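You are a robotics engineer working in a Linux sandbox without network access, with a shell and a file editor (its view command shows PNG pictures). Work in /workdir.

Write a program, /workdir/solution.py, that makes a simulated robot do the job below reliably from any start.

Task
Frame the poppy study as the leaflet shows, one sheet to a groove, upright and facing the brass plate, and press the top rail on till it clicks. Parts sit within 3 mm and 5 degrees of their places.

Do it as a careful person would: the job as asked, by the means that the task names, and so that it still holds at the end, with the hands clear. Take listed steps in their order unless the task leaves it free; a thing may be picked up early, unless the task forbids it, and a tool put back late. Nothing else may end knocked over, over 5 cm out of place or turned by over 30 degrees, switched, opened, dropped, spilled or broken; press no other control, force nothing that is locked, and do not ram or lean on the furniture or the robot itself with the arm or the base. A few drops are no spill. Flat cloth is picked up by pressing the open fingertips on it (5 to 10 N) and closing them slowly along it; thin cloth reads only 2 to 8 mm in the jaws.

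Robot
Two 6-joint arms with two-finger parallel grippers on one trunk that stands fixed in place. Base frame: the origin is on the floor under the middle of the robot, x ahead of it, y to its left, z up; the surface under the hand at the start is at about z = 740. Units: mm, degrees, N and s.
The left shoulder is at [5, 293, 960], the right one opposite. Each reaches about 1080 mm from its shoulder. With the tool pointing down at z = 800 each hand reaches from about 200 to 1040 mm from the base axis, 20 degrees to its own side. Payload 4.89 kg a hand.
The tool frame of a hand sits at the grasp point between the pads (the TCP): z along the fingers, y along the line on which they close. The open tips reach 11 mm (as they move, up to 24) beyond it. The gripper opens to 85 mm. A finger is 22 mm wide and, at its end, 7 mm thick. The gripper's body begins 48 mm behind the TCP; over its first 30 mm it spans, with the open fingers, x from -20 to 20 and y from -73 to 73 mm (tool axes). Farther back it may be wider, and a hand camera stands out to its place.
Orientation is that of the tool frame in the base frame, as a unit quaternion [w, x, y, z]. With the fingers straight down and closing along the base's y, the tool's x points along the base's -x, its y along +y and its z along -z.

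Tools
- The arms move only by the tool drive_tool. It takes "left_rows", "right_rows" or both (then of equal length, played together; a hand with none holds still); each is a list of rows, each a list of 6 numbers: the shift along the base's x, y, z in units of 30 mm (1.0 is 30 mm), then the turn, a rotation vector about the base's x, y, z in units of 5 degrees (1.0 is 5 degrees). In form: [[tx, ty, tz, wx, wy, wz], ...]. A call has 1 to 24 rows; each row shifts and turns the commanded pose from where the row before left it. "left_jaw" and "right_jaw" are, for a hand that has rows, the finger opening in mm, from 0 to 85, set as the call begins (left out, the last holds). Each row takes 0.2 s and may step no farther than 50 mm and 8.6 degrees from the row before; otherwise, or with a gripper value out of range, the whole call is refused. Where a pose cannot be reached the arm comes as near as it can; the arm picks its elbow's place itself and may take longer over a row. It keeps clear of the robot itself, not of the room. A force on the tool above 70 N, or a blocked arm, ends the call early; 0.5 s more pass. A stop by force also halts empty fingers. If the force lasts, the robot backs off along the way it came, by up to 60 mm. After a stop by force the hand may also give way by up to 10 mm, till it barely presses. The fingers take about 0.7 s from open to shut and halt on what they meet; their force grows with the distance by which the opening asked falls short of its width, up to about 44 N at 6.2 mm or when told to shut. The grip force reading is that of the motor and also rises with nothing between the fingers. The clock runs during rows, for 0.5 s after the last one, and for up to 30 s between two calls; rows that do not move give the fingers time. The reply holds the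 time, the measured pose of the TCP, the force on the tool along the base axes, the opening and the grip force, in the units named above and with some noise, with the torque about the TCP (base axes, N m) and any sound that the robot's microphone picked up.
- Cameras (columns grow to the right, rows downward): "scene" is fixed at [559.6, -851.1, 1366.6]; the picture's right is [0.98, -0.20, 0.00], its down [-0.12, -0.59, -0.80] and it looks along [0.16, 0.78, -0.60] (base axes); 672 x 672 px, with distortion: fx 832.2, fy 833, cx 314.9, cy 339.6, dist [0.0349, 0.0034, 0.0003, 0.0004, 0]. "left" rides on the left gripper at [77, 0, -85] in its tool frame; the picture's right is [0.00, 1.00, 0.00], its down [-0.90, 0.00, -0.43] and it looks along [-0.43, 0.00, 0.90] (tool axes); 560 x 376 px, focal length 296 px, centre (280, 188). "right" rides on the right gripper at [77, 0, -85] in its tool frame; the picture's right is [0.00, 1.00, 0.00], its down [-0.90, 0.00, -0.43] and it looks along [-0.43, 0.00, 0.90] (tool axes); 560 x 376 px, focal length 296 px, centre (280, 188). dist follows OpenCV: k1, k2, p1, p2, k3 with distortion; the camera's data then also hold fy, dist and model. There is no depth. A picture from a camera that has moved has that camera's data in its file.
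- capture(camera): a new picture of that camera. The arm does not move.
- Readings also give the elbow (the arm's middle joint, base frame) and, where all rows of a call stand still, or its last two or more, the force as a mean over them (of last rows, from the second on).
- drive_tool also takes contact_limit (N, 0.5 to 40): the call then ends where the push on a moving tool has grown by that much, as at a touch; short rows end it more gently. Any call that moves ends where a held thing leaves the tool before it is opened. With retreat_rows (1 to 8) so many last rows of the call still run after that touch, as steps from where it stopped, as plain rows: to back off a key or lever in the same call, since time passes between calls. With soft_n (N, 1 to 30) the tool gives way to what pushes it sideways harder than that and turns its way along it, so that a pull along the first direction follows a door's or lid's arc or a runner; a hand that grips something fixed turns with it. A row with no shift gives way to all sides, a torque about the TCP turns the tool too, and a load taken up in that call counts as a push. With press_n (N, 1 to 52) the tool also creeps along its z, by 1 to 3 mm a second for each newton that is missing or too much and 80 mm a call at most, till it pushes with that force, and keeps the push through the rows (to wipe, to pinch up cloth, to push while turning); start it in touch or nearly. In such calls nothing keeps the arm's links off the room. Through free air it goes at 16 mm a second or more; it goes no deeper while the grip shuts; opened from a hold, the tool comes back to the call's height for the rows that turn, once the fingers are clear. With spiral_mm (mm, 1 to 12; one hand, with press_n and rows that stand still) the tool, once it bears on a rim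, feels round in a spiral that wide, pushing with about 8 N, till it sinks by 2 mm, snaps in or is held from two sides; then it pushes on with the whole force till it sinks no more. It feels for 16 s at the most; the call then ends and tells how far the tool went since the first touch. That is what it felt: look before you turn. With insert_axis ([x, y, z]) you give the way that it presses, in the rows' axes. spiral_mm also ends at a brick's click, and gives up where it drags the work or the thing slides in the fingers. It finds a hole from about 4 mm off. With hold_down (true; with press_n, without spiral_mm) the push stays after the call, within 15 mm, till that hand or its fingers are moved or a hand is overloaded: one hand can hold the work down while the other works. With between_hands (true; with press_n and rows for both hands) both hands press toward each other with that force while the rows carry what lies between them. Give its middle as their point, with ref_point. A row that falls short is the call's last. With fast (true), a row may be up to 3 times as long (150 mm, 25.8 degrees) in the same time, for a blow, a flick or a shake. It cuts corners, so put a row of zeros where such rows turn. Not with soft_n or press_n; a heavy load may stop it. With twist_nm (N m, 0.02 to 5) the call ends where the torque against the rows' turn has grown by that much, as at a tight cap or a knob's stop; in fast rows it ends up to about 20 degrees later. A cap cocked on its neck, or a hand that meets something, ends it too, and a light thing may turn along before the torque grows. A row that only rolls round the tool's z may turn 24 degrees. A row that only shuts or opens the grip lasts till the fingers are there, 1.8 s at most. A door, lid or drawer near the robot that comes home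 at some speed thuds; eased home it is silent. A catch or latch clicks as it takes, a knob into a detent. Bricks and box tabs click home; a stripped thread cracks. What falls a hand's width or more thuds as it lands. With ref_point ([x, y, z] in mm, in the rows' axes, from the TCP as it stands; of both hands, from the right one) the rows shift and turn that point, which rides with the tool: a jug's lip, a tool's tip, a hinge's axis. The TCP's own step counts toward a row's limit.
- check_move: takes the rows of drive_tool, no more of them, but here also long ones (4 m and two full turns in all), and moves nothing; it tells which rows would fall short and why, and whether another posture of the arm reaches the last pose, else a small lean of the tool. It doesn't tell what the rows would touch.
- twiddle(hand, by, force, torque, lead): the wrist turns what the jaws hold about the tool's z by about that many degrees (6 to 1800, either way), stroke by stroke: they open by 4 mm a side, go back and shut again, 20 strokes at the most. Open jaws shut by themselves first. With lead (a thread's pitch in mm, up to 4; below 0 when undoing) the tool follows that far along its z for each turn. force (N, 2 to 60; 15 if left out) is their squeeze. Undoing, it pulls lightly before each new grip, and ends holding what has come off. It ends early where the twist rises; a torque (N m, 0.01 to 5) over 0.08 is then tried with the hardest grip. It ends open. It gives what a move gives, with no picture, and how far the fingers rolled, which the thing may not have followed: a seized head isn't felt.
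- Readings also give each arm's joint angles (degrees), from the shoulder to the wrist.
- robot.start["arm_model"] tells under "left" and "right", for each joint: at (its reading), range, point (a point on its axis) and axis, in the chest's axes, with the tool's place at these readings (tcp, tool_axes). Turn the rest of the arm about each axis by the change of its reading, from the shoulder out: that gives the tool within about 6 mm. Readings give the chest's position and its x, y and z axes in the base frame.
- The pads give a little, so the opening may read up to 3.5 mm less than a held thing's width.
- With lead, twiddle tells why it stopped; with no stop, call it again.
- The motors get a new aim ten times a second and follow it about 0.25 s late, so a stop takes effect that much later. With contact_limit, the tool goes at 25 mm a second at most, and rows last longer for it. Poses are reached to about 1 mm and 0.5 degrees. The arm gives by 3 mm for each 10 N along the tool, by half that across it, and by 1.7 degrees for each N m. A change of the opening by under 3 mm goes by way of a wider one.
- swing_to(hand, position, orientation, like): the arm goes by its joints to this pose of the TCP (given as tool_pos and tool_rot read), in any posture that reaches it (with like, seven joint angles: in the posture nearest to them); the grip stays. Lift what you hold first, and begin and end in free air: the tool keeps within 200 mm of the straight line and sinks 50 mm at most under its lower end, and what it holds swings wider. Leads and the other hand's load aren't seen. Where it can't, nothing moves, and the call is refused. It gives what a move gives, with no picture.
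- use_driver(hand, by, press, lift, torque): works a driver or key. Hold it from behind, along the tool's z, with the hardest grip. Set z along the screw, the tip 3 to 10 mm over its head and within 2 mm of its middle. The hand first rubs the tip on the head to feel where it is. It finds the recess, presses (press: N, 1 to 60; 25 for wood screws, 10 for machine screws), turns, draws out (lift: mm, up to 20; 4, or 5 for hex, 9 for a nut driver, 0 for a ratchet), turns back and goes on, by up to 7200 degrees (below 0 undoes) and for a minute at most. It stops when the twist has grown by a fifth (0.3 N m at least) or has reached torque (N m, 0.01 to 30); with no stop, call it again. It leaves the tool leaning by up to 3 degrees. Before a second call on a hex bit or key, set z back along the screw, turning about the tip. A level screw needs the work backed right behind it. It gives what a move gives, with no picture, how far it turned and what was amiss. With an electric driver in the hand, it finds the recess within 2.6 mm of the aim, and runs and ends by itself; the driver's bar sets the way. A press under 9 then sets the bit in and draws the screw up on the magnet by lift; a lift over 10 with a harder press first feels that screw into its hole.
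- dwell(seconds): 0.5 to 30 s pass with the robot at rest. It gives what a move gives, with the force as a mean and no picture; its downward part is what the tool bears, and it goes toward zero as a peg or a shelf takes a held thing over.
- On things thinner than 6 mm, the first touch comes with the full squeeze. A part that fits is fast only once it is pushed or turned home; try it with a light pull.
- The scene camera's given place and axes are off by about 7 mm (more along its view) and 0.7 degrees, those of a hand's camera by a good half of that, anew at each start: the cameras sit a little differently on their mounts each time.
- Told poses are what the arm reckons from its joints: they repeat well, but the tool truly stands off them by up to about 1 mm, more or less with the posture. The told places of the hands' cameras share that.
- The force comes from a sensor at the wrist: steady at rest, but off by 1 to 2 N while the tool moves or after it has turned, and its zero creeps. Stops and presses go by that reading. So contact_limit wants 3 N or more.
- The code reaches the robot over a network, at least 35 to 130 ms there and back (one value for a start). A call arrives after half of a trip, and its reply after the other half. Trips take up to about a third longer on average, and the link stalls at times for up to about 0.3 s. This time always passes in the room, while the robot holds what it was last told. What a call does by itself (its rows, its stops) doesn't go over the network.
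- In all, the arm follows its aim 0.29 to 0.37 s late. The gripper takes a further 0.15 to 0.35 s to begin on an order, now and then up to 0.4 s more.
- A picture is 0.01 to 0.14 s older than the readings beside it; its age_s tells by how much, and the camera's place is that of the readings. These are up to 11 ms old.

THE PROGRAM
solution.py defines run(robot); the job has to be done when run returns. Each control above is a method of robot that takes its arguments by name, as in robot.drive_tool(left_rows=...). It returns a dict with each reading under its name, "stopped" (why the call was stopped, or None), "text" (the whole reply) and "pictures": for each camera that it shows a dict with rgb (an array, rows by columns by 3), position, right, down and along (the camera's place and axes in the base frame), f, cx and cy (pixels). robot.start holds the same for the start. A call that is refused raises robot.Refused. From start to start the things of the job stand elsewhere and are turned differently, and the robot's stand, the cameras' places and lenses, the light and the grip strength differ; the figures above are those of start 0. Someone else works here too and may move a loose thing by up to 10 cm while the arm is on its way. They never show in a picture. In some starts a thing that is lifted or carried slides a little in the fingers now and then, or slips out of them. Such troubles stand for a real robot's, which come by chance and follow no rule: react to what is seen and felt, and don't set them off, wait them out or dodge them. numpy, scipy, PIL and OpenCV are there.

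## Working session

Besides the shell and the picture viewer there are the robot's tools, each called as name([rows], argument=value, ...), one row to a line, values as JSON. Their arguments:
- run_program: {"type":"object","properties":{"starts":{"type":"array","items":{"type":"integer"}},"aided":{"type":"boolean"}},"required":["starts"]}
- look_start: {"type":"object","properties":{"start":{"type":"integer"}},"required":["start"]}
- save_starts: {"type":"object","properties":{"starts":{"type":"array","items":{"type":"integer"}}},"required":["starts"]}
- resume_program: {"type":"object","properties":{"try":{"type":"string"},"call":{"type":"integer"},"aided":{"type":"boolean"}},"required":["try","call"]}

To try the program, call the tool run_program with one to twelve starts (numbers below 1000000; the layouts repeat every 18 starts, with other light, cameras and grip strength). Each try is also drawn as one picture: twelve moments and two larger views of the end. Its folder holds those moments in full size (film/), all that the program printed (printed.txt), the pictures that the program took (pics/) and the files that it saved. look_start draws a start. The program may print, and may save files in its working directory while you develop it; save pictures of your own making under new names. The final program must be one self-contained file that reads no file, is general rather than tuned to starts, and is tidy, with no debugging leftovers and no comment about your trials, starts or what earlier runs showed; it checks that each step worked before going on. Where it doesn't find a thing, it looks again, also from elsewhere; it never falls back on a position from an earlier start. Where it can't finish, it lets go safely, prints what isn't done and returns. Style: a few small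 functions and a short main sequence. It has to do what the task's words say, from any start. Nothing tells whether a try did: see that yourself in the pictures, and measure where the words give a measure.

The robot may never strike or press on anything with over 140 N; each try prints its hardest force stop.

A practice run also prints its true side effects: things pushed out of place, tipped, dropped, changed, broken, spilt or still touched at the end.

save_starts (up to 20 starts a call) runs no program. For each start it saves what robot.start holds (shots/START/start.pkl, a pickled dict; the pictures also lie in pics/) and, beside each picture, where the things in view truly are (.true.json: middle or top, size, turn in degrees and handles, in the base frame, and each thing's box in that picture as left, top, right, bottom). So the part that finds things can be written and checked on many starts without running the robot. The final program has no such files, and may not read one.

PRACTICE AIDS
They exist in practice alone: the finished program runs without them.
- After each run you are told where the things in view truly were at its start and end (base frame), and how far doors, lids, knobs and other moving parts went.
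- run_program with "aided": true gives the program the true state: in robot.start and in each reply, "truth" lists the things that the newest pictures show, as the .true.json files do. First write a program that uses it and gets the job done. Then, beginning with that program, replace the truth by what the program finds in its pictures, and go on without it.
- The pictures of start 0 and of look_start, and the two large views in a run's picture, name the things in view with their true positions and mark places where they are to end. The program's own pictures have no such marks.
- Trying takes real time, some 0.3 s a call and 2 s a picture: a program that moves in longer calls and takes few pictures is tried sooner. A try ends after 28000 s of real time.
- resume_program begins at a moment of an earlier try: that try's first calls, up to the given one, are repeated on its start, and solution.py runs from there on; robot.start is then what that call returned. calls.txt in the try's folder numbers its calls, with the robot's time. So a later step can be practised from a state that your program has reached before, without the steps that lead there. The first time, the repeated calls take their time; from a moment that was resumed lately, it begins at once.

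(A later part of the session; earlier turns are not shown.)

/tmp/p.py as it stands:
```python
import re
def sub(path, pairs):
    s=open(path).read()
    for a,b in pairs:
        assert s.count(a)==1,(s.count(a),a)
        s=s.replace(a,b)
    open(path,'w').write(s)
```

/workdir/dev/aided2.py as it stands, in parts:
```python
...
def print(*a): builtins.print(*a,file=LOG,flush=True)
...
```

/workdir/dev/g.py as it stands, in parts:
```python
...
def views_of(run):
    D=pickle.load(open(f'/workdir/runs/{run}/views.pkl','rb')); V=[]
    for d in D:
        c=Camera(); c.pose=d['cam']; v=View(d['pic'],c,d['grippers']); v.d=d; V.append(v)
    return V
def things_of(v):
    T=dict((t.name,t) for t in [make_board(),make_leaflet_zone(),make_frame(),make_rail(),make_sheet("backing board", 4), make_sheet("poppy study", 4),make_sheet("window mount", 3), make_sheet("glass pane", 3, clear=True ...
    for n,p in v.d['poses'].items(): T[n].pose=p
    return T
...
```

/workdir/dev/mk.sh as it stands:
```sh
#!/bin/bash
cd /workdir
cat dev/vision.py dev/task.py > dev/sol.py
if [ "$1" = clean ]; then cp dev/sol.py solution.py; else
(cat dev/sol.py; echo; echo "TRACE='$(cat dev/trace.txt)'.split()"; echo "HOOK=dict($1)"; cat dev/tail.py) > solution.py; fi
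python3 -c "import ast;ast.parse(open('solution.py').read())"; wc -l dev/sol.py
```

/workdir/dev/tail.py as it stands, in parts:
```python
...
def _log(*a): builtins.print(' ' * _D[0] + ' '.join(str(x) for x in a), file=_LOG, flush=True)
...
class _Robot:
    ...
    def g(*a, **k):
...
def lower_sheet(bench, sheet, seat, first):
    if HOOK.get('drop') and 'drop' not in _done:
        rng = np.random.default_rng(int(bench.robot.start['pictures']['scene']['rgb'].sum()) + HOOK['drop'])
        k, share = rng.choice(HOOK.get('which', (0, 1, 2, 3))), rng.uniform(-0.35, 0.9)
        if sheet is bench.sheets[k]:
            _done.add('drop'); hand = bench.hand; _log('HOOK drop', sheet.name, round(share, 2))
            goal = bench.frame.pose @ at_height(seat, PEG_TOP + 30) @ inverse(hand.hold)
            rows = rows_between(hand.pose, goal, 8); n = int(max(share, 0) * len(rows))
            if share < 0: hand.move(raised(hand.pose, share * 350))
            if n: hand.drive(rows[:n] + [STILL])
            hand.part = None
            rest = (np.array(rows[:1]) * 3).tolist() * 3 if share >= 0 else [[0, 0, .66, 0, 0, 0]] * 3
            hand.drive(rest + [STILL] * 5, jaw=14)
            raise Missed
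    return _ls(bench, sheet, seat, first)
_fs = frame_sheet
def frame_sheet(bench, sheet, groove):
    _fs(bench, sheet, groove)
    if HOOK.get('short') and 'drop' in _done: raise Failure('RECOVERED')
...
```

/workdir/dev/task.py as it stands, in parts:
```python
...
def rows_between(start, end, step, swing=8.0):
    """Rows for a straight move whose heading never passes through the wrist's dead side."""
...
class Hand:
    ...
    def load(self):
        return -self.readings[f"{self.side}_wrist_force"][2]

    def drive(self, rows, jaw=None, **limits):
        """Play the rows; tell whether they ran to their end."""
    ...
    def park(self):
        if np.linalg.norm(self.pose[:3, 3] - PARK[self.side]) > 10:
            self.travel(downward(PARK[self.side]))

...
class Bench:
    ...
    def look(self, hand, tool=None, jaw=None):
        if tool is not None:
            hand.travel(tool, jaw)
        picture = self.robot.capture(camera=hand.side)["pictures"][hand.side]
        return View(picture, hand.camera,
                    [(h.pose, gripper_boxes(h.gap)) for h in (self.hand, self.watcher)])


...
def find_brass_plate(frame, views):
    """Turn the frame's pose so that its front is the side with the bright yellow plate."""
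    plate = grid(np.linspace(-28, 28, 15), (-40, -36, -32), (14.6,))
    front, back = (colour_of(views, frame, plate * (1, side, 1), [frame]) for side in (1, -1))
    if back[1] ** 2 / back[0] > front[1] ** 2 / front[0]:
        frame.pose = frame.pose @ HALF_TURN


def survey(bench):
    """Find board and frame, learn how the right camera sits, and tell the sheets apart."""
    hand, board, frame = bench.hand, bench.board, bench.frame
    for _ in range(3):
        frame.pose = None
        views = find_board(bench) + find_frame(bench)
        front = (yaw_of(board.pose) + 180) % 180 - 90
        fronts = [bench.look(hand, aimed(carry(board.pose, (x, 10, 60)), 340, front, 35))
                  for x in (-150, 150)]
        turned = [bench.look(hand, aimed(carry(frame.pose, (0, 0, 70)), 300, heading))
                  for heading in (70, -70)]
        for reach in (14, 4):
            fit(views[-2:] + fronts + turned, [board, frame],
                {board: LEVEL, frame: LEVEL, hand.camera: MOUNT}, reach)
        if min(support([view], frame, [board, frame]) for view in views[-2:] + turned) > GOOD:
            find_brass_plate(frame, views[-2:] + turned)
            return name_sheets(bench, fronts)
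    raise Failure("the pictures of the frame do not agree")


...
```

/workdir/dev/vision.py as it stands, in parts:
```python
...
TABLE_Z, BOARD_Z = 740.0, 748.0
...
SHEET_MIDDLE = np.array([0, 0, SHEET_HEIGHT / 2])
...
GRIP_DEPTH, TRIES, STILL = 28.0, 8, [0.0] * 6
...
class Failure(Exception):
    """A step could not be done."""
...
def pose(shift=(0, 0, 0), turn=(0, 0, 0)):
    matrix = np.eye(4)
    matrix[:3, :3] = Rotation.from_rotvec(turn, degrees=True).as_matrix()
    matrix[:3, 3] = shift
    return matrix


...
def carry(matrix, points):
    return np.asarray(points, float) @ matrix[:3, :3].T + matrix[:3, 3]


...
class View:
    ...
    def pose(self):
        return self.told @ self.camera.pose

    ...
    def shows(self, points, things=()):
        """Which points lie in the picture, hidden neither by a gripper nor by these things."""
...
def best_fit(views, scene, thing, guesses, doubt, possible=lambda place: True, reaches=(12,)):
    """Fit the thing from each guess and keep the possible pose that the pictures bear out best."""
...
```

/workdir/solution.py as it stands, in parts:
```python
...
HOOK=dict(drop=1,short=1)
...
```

View /workdir/v/a.png

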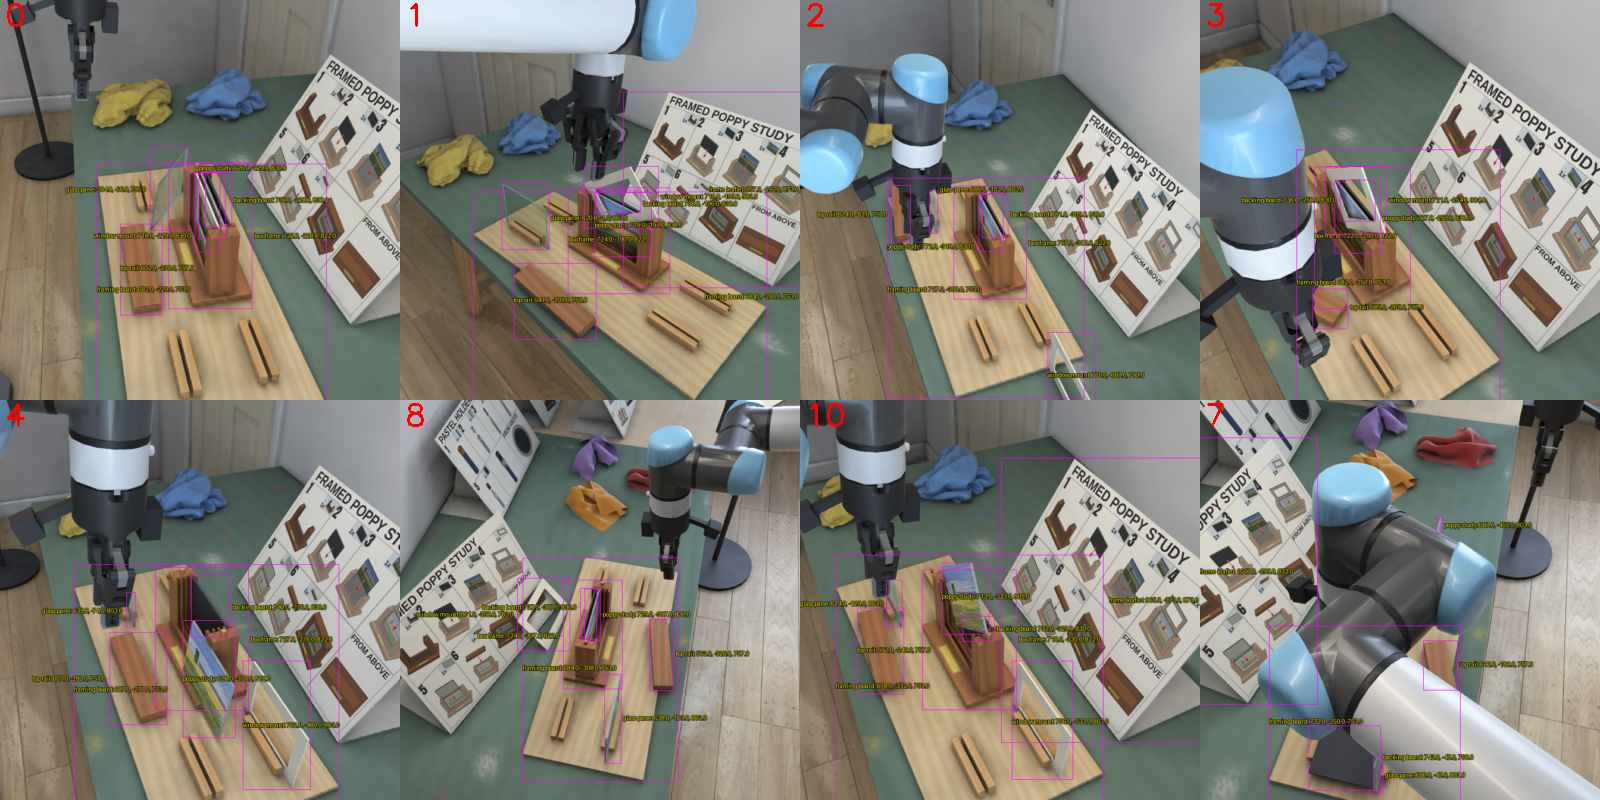

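```bash
cd /workdir && ls runs/045_start7/ runs/045_start7/film runs/045_start0/pics | head -40; ls shots | head -30; python3 -c "import cv2;print(cv2.__version__)"
cat > /tmp/any.py <<'E'
exec(open('/workdir/dev/g.py').read())
import time
WAYS = 12
def stray_edges(view, scene):
    """For each direction, the pixels' distances from edges that run that way and are no known thing's."""
    dy, dx = np.gradient(view.image, axis=(0, 1))
    way = np.angle(-((dx + 1j * dy) ** 2).sum(2))
    edges = cv2.Canny(view.image.astype(np.uint8), 25, 50)
    for thing in scene:
        world = carry(thing.pose, thing.points)
        for pixel in view.pixels(world[view.shows(world, scene)]).round().astype(int):
            cv2.circle(edges, tuple(pixel.tolist()), 2, 0, -1)
    edges[[0, -1]] = edges[:, [0, -1]] = 0
    return np.array([cv2.distanceTransform(np.uint8((edges == 0) | (np.cos(way - 2 * np.pi * k / WAYS) < 0.8)), cv2.DIST_L2, 3)
                     for k in range(WAYS)])

def outline_score(view, distances, corners, reach):
    pixels = view.pixels(corners.reshape(-1, 3)).reshape(-1, 4, 2).astype(np.float32)
    sides = np.roll(pixels, 1, 1) - pixels
    way = np.rint(np.arctan2(sides[..., 1], sides[..., 0]) * WAYS / np.pi).astype(int) % WAYS
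    score = 0
    for share in (0.07, 0.36, 0.64, 0.93):
        column, row = np.moveaxis(np.rint(pixels + share * sides).astype(int), 2, 0)
        seen = (row >= 0) & (row < distances.shape[1]) & (column >= 0) & (column < distances.shape[2])
        score += (seen * np.maximum(1 - distances[way, row * seen, column * seen] / reach, 0)).sum(1)
    return score / 16

def search_propped(views, scene, middle, N=600000, radius=260):
    rng = np.random.default_rng(0)
    fields = [stray_edges(view, scene) for view in views]
    outline = np.array([(-75, 0, -55), (75, 0, -55), (75, 0, 55), (-75, 0, 55)])
    turns = Rotation.random(N, rng).as_matrix()
    turns = turns[np.abs(turns[:, 2, 1]) < 0.85]
    N = len(turns)
    height = TABLE_Z + (outline @ turns[:, 2].T).max(0) + rng.exponential(25, N)
    shifts = np.c_[middle + rng.uniform(-1, 1, (N, 2)) * (radius * .7, radius), height]
    def score(shifts, turns, reach):
        corners = shifts[:, None] + outline @ turns.transpose(0, 2, 1)
        return sum(outline_score(view, field, corners, reach) for view, field in zip(views, fields))
    for count, reach in ((20000, 14), (3000, 9), (400, 5), (60, 3)):
        scores = score(shifts, turns, reach)
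        keep = np.argsort(-scores)[:count]
        shifts, turns, scores = shifts[keep], turns[keep], scores[keep]
        for _ in range(int(6 * (20000 / count) ** 0.5)):
            new = (shifts + rng.normal(0, reach / 2, (count, 3)), Rotation.from_rotvec(rng.normal(0, reach / 150, (count, 3))).as_matrix() @ turns)
            tried = score(*new, reach)
            better = tried > scores
            shifts[better], turns[better], scores[better] = new[0][better], new[1][better], tried[better]
    out = []
    for k in np.argsort(-scores):
        if all(np.linalg.norm(shifts[k] - carry(p, SHEET_MIDDLE)) > 6 for p, _ in out):
            p = pose(shifts[k]); p[:3, :3] = turns[k]
            out.append((p @ pose(-SHEET_MIDDLE), scores[k] / len(views)))
    return out[:10]

CASES = {'044_start79': 'poppy study', '045_start0': 'glass pane', '045_start1': 'window mount', '045_start2': 'window mount', '045_start3': 'window mount', '045_start4': 'poppy study', '045_start8': 'window mount', '045_start10': 'poppy study'}
import re
def case(run, name):
    L = open(f'/workdir/runs/{run}/log.txt').read().splitlines()
    i = [k for k, l in enumerate(L) if '== find_fallen' in l][0]
    ids = []
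    for l in L[i + 1:]:
        if '==' in l or '!!' in l: break
        if m := re.match(r'\s*view (\d+)', l): ids.append(int(m[1]))
    V = views_of(run); T = things_of(V[ids[0]])
    return [V[k] for k in ids], T, V[ids[0]].d['truth'][name]
if __name__ == '__main__':
  for run, name in CASES.items():
    views, T, truth = case(run, name); sh = T[name]
    scene = [t for t in T.values() if t.pose is not None and t is not sh]
    middle = sh.pose[:2, 3]
    print(run, name, truth, len(views), 'last', middle)
    vs = views[:4]; t0 = time.time()
    found = search_propped(vs, scene, middle)
    print('  t', round(time.time() - t0, 1), [(round(float(s), 2), int(np.linalg.norm(carry(p, SHEET_MIDDLE) - truth[0]))) for p, s in found])
    s = best_fit(vs, scene, sh, [p for p, _ in found], (5, 5, 5, 4, 4, 4), reaches=(4,))
    print('  fit', round(s, 2), carry(sh.pose, SHEET_MIDDLE), 'tilt', np.degrees(np.arccos(abs(sh.pose[2, 2]))).round())
E
python3 /tmp/any.py
```

```text
runs/045_start0/pics:
000_left.json
000_left.png
000_right.json
000_right.png
000_scene.json
000_scene.png
004_right.json
004_right.png
006_right.json
006_right.png
009_right.json
009_right.png
011_right.json
011_right.png
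014_right.json
014_right.png
016_right.json
016_right.png
019_right.json
019_right.png
021_right.json
021_right.png
024_right.json
024_right.png
027_right.json
027_right.png
037_left.json
037_left.png
038_right.json
038_right.png
041_left.json
041_left.png
042_right.json
042_right.png
048_right.json
048_right.png
058_right.json
058_right.png
062_right.json
0
1
10
11
12
13
14
15
16
17
2
3
4
5
6
7
8
9
4.12.0
044_start79 poppy study ([741.0, -359.0, 818.0], -88.0, 15, [748.0, 888.0]) 6 last [ 775.89 -248.43]
  t 2.0 [(0.76, 37), (0.73, 66), (0.72, 50), (0.71, 82), (0.71, 47), (0.71, 33), (0.71, 20), (0.71, 73), (0.71, 75), (0.7, 59)]
  fit 0.8 [ 750.61 -341.77  811.79] tilt 40.0
045_start0 glass pane ([684.0, -66.0, 795.0], -105.0, 33, [748.0, 842.0]) 6 last [639.44 -39.35]
  t 1.8 [(0.72, 2), (0.69, 8), (0.66, 230), (0.64, 199), (0.63, 236), (0.63, 206), (0.63, 204), (0.62, 214), (0.62, 201), (0.61, 217)]
  fit 0.85 [683.62 -66.03 797.28] tilt 32.0
045_start1 window mount ([719.0, -199.0, 905.0], -86.0, 37, [816.0, 993.0]) 2 last [ 726.24 -229.61]
  t 1.1 [(0.8, 182), (0.74, 200), (0.74, 226), (0.73, 102), (0.72, 104), (0.71, 102), (0.71, 90), (0.7, 129), (0.7, 76), (0.7, 90)]
  fit 0.91 [ 908.   -195.9   833.01] tilt 88.0
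045_start2 window mount ([776.0, -687.0, 799.0], 89.0, 177, [740.0, 858.0]) 6 last [ 782.11 -461.26]
  t 1.7 [(0.67, 321), (0.67, 201), (0.66, 310), (0.65, 334), (0.63, 308), (0.63, 334), (0.62, 301), (0.62, 307), (0.62, 316), (0.62, 168)]
  fit 0.69 [ 802.68 -353.6   837.52] tilt 62.0
045_start3 window mount ([721.0, -254.0, 904.0], -86.0, 39, [814.0, 994.0]) 3 last [ 724.7  -289.96]
  t 1.5 [(0.66, 92), (0.65, 67), (0.64, 126), (0.64, 58), (0.64, 194), (0.63, 64), (0.63, 61), (0.63, 91), (0.63, 97), (0.62, 77)]
  fit 0.71 [ 718.02 -256.07  836.28] tilt 3.0
045_start4 poppy study ([698.0, -378.0, 818.0], -88.0, 9, [763.0, 872.0]) 6 last [ 679.16 -408.35]
  t 1.9 [(0.69, 50), (0.68, 70), (0.68, 260), (0.68, 28), (0.68, 37), (0.67, 71), (0.67, 39), (0.67, 62), (0.66, 72), (0.65, 42)]
  fit 0.76 [ 889.84 -202.15  740.28] tilt 38.0
045_start8 window mount ([861.0, -358.0, 783.0], -97.0, 139, [740.0, 825.0]) 6 last [ 726.75 -354.03]
  t 2.1 [(0.66, 145), (0.65, 130), (0.64, 137), (0.64, 115), (0.63, 150), (0.63, 164), (0.63, 154), (0.62, 3), (0.62, 99), (0.62, 164)]
  fit 1.0 [ 861.72 -358.24  784.39] tilt 41.0
045_start10 poppy study ([713.0, -333.0, 905.0], -86.0, 38, [816.0, 994.0]) 6 last [ 706.23 -375.98]
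  t 2.0 [(0.62, 48), (0.61, 85), (0.6, 217), (0.6, 159), (0.6, 81), (0.59, 96), (0.59, 190), (0.59, 96), (0.59, 119), (0.59, 215)]
  fit 0.7 [ 714.65 -352.58  853.32] tilt 68.0
```

```bash
cd /workdir && cat > /tmp/any2.py <<'E'
src=open('/tmp/any.py').read().split("if __name__")[0]; exec(src)
rows=[]
for run in ('044_start79','045_start2','045_start10'):
    views,T,truth=case(run,CASES[run]); scene=[t for t in T.values() if t.pose is not None and t.name!=CASES[run]]
    ims=[]
    for v in (views[0],views[2]):
        f=stray_edges(v,scene).min(0); ims+= [v.d['pic']['rgb'], np.repeat(np.uint8(f==0)[...,None]*255,3,2)]
    rows.append(np.hstack(ims[:3]))
cv2.imwrite('v/a.png',np.vstack(rows)[...,::-1])
E
python3 /tmp/any2.py
```

```text
(no output)
```

View /workdir/v/a.png

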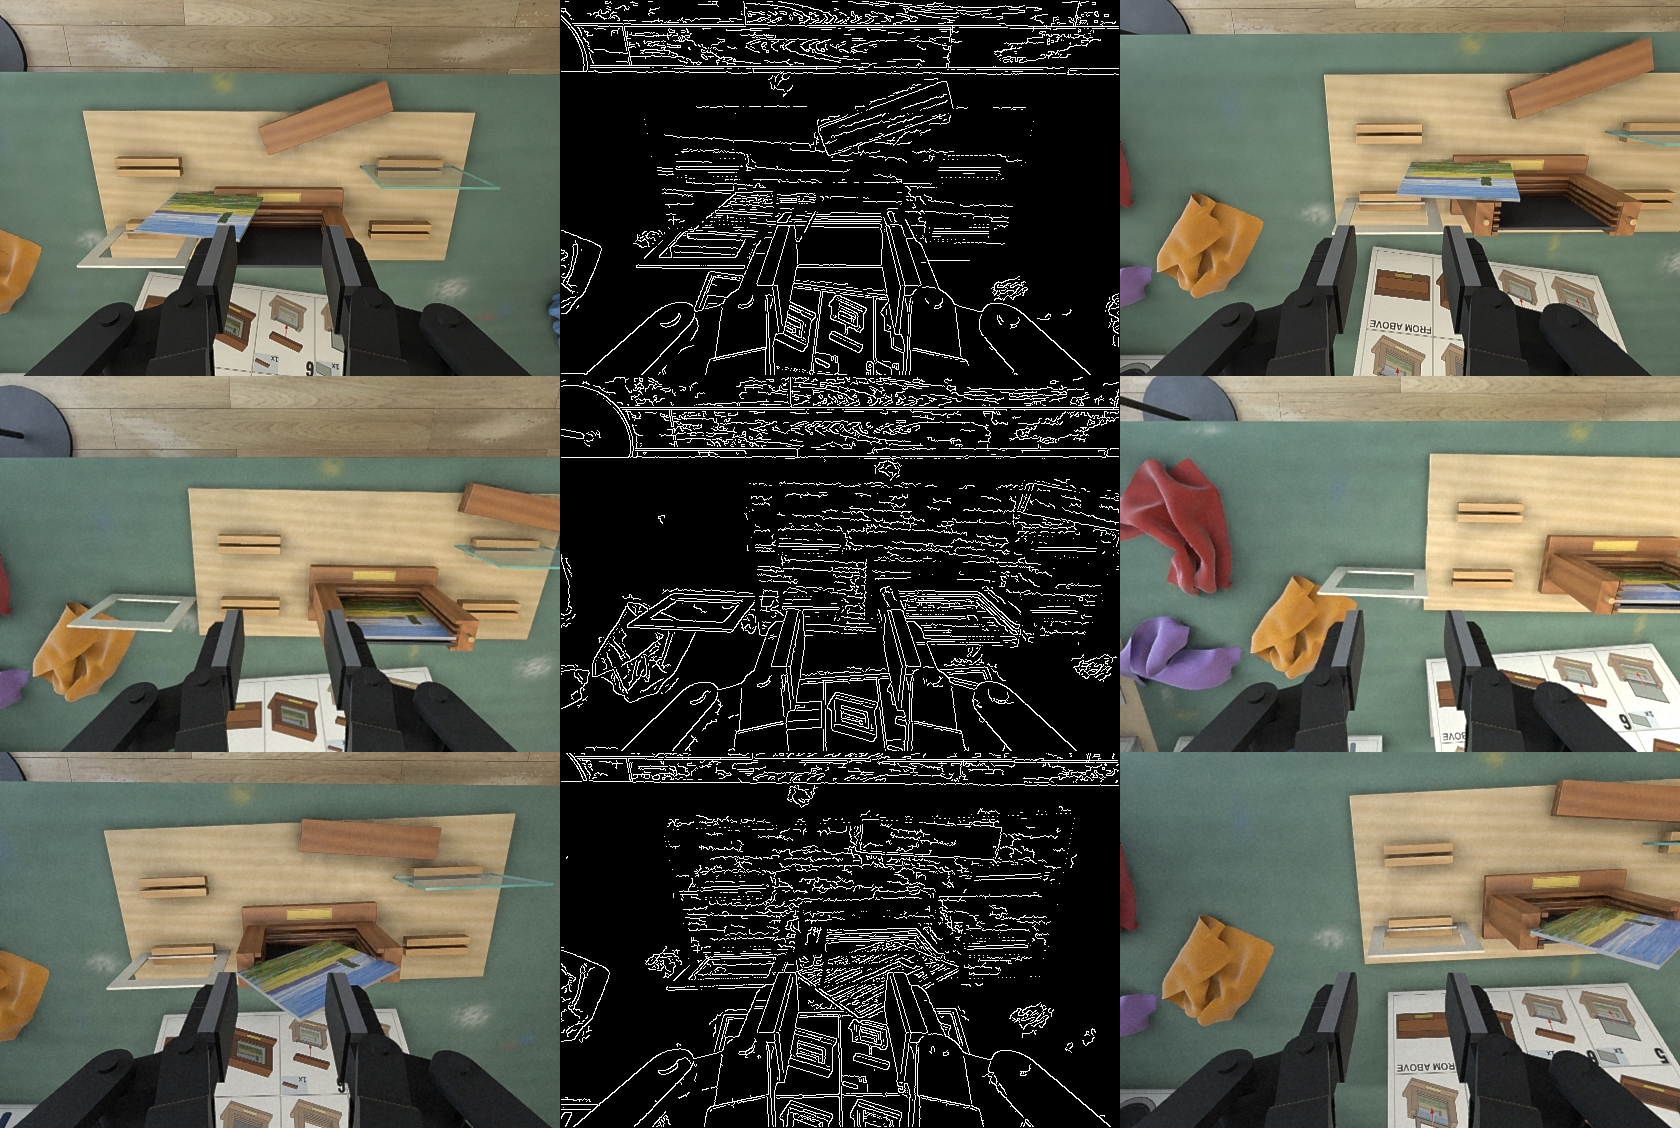

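```bash
cd /workdir && cat > /tmp/any.py <<'E'
exec(open('/workdir/dev/g.py').read())
import time, re, os
WAYS = 12
P = dict(sig=0.8, k=0.12, cosw=0.8, N=600000, reaches=((20000, 14), (3000, 9), (400, 5), (60, 3)), hid=0.0, flat=0.85)
P.update(eval('dict(%s)' % os.environ.get('P', '')))
def stray_edges(view, scene):
    """For each direction, how clear an edge each pixel shows that is no known thing's."""
    image = cv2.GaussianBlur(np.log(view.image + 20), (0, 0), P['sig'])
    dy, dx = np.gradient(image, axis=(0, 1))
    power = ((dx + 1j * dy) ** 2).sum(2)
    clarity = np.abs(power) / (np.abs(power) + P['k'] ** 2)
    for thing in scene:
        world = carry(thing.pose, thing.points)
        for pixel in view.pixels(world[view.shows(world, scene)]).round().astype(int):
            cv2.circle(clarity, tuple(pixel.tolist()), 3, 0, -1)
    return np.array([clarity * (np.cos(np.angle(-power) - 2 * np.pi * k / WAYS) > P['cosw']) for k in range(WAYS)], np.float32)

def widened(field, reach):
    field = field.copy()
    for k in range(WAYS):
        for i in range(reach):
            field[k] = np.maximum(field[k], cv2.dilate(field[k], cv2.getStructuringElement(i % 2, (3, 3))) - 0.8 / reach)
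    return field

def outline_score(view, field, corners):
    pixels = view.pixels(corners.reshape(-1, 3)).reshape(-1, 4, 2).astype(np.float32)
    sides = np.roll(pixels, 1, 1) - pixels
    way = np.rint(np.arctan2(sides[..., 1], sides[..., 0]) * WAYS / np.pi).astype(int) % WAYS
    score = 0
    for share in (0.07, 0.36, 0.64, 0.93):
        column, row = np.moveaxis(np.rint(pixels + share * sides).astype(int), 2, 0)
        seen = (row >= 0) & (row < field.shape[1]) & (column >= 0) & (column < field.shape[2])
        score += (seen * field[way, row * seen, column * seen]).sum(1)
    return score / 16

OUT = np.array([(-75, 0, -55), (75, 0, -55), (75, 0, 55), (-75, 0, 55)])
def search_propped(views, scene, middle, radius=260, seed=0):
    N = P['N']; rng = np.random.default_rng(seed)
    raw = [stray_edges(view, scene) for view in views]
    turns = Rotation.random(N, rng).as_matrix()
    turns = turns[np.abs(turns[:, 2, 1]) < P['flat']]
    N = len(turns)
    height = TABLE_Z + (OUT @ turns[:, 2].T).max(0) + rng.exponential(25, N)
    shifts = np.c_[middle + rng.uniform(-1, 1, (N, 2)) * (radius * .7, radius), height]
    def score(shifts, turns):
        corners = shifts[:, None] + OUT @ turns.transpose(0, 2, 1)
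        return sum(outline_score(view, field, corners) for view, field in zip(views, fields))
    for count, reach in P['reaches']:
        fields = [widened(f, reach) for f in raw]
        scores = score(shifts, turns)
        keep = np.argsort(-scores)[:count]
        shifts, turns, scores = shifts[keep], turns[keep], scores[keep]
        for _ in range(int(6 * (20000 / count) ** 0.5)):
            new = (shifts + rng.normal(0, reach / 2, (count, 3)), Rotation.from_rotvec(rng.normal(0, reach / 150, (count, 3))).as_matrix() @ turns)
            tried = score(*new)
            better = tried > scores
            shifts[better], turns[better], scores[better] = new[0][better], new[1][better], tried[better]
    out = []
    for k in np.argsort(-scores):
        if all(np.linalg.norm(shifts[k] - carry(p, SHEET_MIDDLE)) > 6 for p, _ in out):
            p = pose(shifts[k]); p[:3, :3] = turns[k]
            out.append((p @ pose(-SHEET_MIDDLE), scores[k] / len(views)))
    return out[:10]

CASES = {'044_start79': 'poppy study', '045_start0': 'glass pane', '045_start1': 'window mount', '045_start2': 'window mount', '045_start3': 'window mount', '045_start4': 'poppy study', '045_start8': 'window mount', '045_start10': 'poppy study'}
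def case(run, name):
    L = open(f'/workdir/runs/{run}/log.txt').read().splitlines()
    i = [k for k, l in enumerate(L) if '== find_fallen' in l][0]
    ids = []
    for l in L[i + 1:]:
        if '==' in l or '!!' in l: break
        if m := re.match(r'\s*view (\d+)', l): ids.append(int(m[1]))
    V = views_of(run); T = things_of(V[ids[0]])
    if len(ids) < 4: ids = [ids[0] - 2, ids[0] - 1] + ids
    return [V[k] for k in ids], T, V[ids[0]].d['truth'][name]
if __name__ == '__main__':
  for run, name in CASES.items():
    views, T, truth = case(run, name); sh = T[name]
    scene = [t for t in T.values() if t.pose is not None and t is not sh]
    middle = sh.pose[:2, 3]
    vs = views[:4]; t0 = time.time()
    found = search_propped(vs, scene, middle)
    s = best_fit(vs, scene, sh, [p for p, _ in found], (5, 5, 5, 4, 4, 4), reaches=(4,))
    print(run[4:], name[:5], 't', round(time.time() - t0, 1), ' '.join(f'{s:.2f}@{int(np.linalg.norm(carry(p, SHEET_MIDDLE) - truth[0]))}' for p, s in found[:6]),
      '| fit', round(s, 2), int(np.linalg.norm(carry(sh.pose, SHEET_MIDDLE)-truth[0])), 'tilt', np.degrees(np.arccos(abs(sh.pose[2, 2]))).round(), truth[2])
E
(P="k=0.12" python3 /tmp/any.py > /tmp/o1 &  P="k=0.06" python3 /tmp/any.py > /tmp/o2; wait); cat /tmp/o1; echo; cat /tmp/o2
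```

```text
start79 poppy t 3.8 0.62@113 0.61@116 0.58@116 0.58@114 0.56@118 0.55@123 | fit 0.99 114 tilt 4.0 15
start0 glass t 3.9 0.66@209 0.65@203 0.64@204 0.64@194 0.64@208 0.64@205 | fit 0.78 165 tilt 72.0 33
start1 windo t 3.6 0.66@72 0.66@69 0.66@106 0.66@67 0.66@70 0.65@43 | fit 0.67 68 tilt 84.0 37
start2 windo t 3.9 0.63@1 0.57@127 0.55@403 0.55@418 0.55@420 0.54@376 | fit 0.89 1 tilt 3.0 177
start3 windo t 3.6 0.66@54 0.64@107 0.64@95 0.63@77 0.63@69 0.63@88 | fit 0.68 79 tilt 6.0 39
start4 poppy t 3.7 0.57@207 0.56@172 0.55@100 0.55@89 0.55@226 0.55@241 | fit 1.0 115 tilt 3.0 9
start8 windo t 6.4 0.73@3 0.67@4 0.64@143 0.63@142 0.62@34 0.62@139 | fit 1.0 144 tilt 8.0 139
start10 poppy t 5.0 0.57@254 0.55@90 0.54@168 0.54@269 0.54@168 0.54@87 | fit 0.67 169 tilt 33.0 38

start79 poppy t 4.5 0.74@70 0.74@115 0.73@74 0.73@73 0.72@117 0.72@52 | fit 0.99 117 tilt 3.0 15
start0 glass t 3.6 0.77@183 0.76@212 0.76@206 0.75@189 0.75@192 0.75@205 | fit 0.71 186 tilt 41.0 33
start1 windo t 3.4 0.78@102 0.78@110 0.77@61 0.77@94 0.76@94 0.76@70 | fit 0.68 113 tilt 45.0 37
start2 windo t 3.6 0.75@2 0.72@8 0.67@367 0.64@54 0.64@25 0.63@377 | fit 1.0 377 tilt 3.0 177
start3 windo t 3.6 0.78@75 0.77@98 0.77@57 0.77@115 0.76@69 0.76@51 | fit 0.67 51 tilt 12.0 39
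start4 poppy t 3.8 0.70@72 0.69@86 0.69@97 0.69@79 0.69@103 0.68@123 | fit 0.76 91 tilt 43.0 9
start8 windo t 6.5 0.81@1 0.77@9 0.74@145 0.73@143 0.71@163 0.71@143 | fit 1.0 1 tilt 41.0 139
start10 poppy t 5.0 0.68@86 0.66@58 0.66@101 0.66@102 0.66@80 0.65@75 | fit 0.69 100 tilt 6.0 38
```

```bash
cd /workdir && cat > /tmp/any3.py <<'E'
src=open('/tmp/any.py').read().split("if __name__")[0]; exec(src)
TR={}
for run,name in CASES.items():
    views,T,truth=case(run,name); sh=T[name]; scene=[t for t in T.values() if t.pose is not None and t is not sh]
    c,yaw,tilt,zz=truth; G=[]
    for a in range(0,360,20):
        R=pose(c,(0,0,yaw))@pose(turn=tilt*np.array([np.cos(np.radians(a)),np.sin(np.radians(a)),0]))
        h=(OUT@R[2,:3]).max()
        if abs(2*h-(zz[1]-zz[0]))<16: G.append(R@pose(-SHEET_MIDDLE))
    vs=views[:4]
    s=best_fit(vs,scene,sh,G,(3,3,3,4,4,4),reaches=(4,8))
    raw=[stray_edges(v,scene) for v in vs]
    sc=[[outline_score(v,widened(f,r),carry(sh.pose,OUT+SHEET_MIDDLE)[None])[0].round(2) for v,f in zip(vs,raw)] for r in (14,3)]
    print(run,name,len(G),round(s,2),carry(sh.pose,SHEET_MIDDLE)-c,np.array(sc).ravel(),np.mean(sc,1))
    TR[run]=sh.pose
pickle.dump(TR,open('/tmp/TR.pkl','wb'))
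E
python3 /tmp/any3.py
```

```text
044_start79 poppy study 12 0.92 [-1.24  0.22  0.23] [0.69 0.48 0.64 0.6  0.41 0.34 0.42 0.39] [0.6  0.39]
045_start0 glass pane 2 0.82 [-0.13 -0.38  1.68] [0.43 0.42 0.56 0.51 0.19 0.31 0.43 0.33] [0.48 0.31]
045_start1 window mount 8 0.93 [-0.02 -0.67  0.08] [0.63 0.83 0.74 0.83 0.36 0.62 0.44 0.58] [0.76 0.5 ]
045_start2 window mount 18 0.89 [ 0.56 -0.89 -0.13] [0.76 0.81 0.63 0.41 0.67 0.7  0.51 0.37] [0.65 0.56]
045_start3 window mount 8 0.78 [ 2.02 -0.03 -1.2 ] [0.66 0.76 0.71 0.87 0.43 0.5  0.47 0.71] [0.75 0.53]
045_start4 poppy study 10 0.91 [ 0.96  1.22 -0.61] [0.66 0.42 0.62 0.63 0.45 0.22 0.43 0.43] [0.58 0.38]
045_start8 window mount 2 1.0 [ 0.7  -0.25  1.38] [0.87 0.83 0.83 0.8  0.78 0.74 0.63 0.69] [0.83 0.71]
045_start10 poppy study 8 0.69 [ 2.56 -1.27 -1.78] [0.63 0.77 0.58 0.64 0.35 0.52 0.42 0.43] [0.65 0.43]
```

```bash
cd /workdir && cat > /tmp/e.py <<'E'
exec(open('/tmp/p.py').read())
sub('dev/task.py',[('''            find_brass_plate(frame, views[-2:] + turned)
''','''            find_brass_plate(frame, views[-2:] + turned)
            bench.first_views = views[:2] + fronts
''')])
sub('dev/tail.py',[('''rest = (np.array(rows[:1]) * 3).tolist() * 3 if share >= 0''','''rest = rows_between(hand.pose, goal, 24)[:3] if share >= 0'''),
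('''            hand.drive(rest + [STILL] * 5, jaw=14)
''','''            hand.drive(rest + [STILL] * 5, jaw=14)
            if HOOK.get('shots'):
                bench.watcher.park(); _log('SHOTS', [v.n for v in bench.first_views], len(_V), sheet.name)
                for v in bench.first_views: bench.look(hand, v.grippers[0][0], jaw=85)
                raise Failure('SHOTS')
''')])
E
python3 /tmp/e.py && dev/mk.sh "drop=2,shots=1"; python3 - <<'E'
import pickle,numpy as np,cv2
ims=[]
for s in (0,7,8,2,5,13):
    d=pickle.load(open(f'/workdir/shots/{s}/start.pkl','rb'))['pictures']['scene']
    im=d['rgb'][...,::-1].copy(); R=np.array([d['right'],d['down'],d['along']]); p=np.array(d['position'])
    def px(q):
        l=R@(np.array(q,float)-p); return (int(l[0]/l[2]*d['f']+d['cx']),int(l[1]/l[2]*d['f']+d['cy'])) if l[2]>50 else None
    for x in (0,400,800):
        for y in (-1200,-800,400,800,1200):
            q=px((x,y,0))
            if q: cv2.circle(im,q,3,(0,0,255),-1); cv2.putText(im,f'{x},{y}',q,0,.5,(0,0,255),1)
    ims.append(cv2.resize(im,(520,520)))
cv2.imwrite('/workdir/v/a.png',np.vstack([np.hstack(ims[:3]),np.hstack(ims[3:])]))
E
```

```text
1125 dev/sol.py
```

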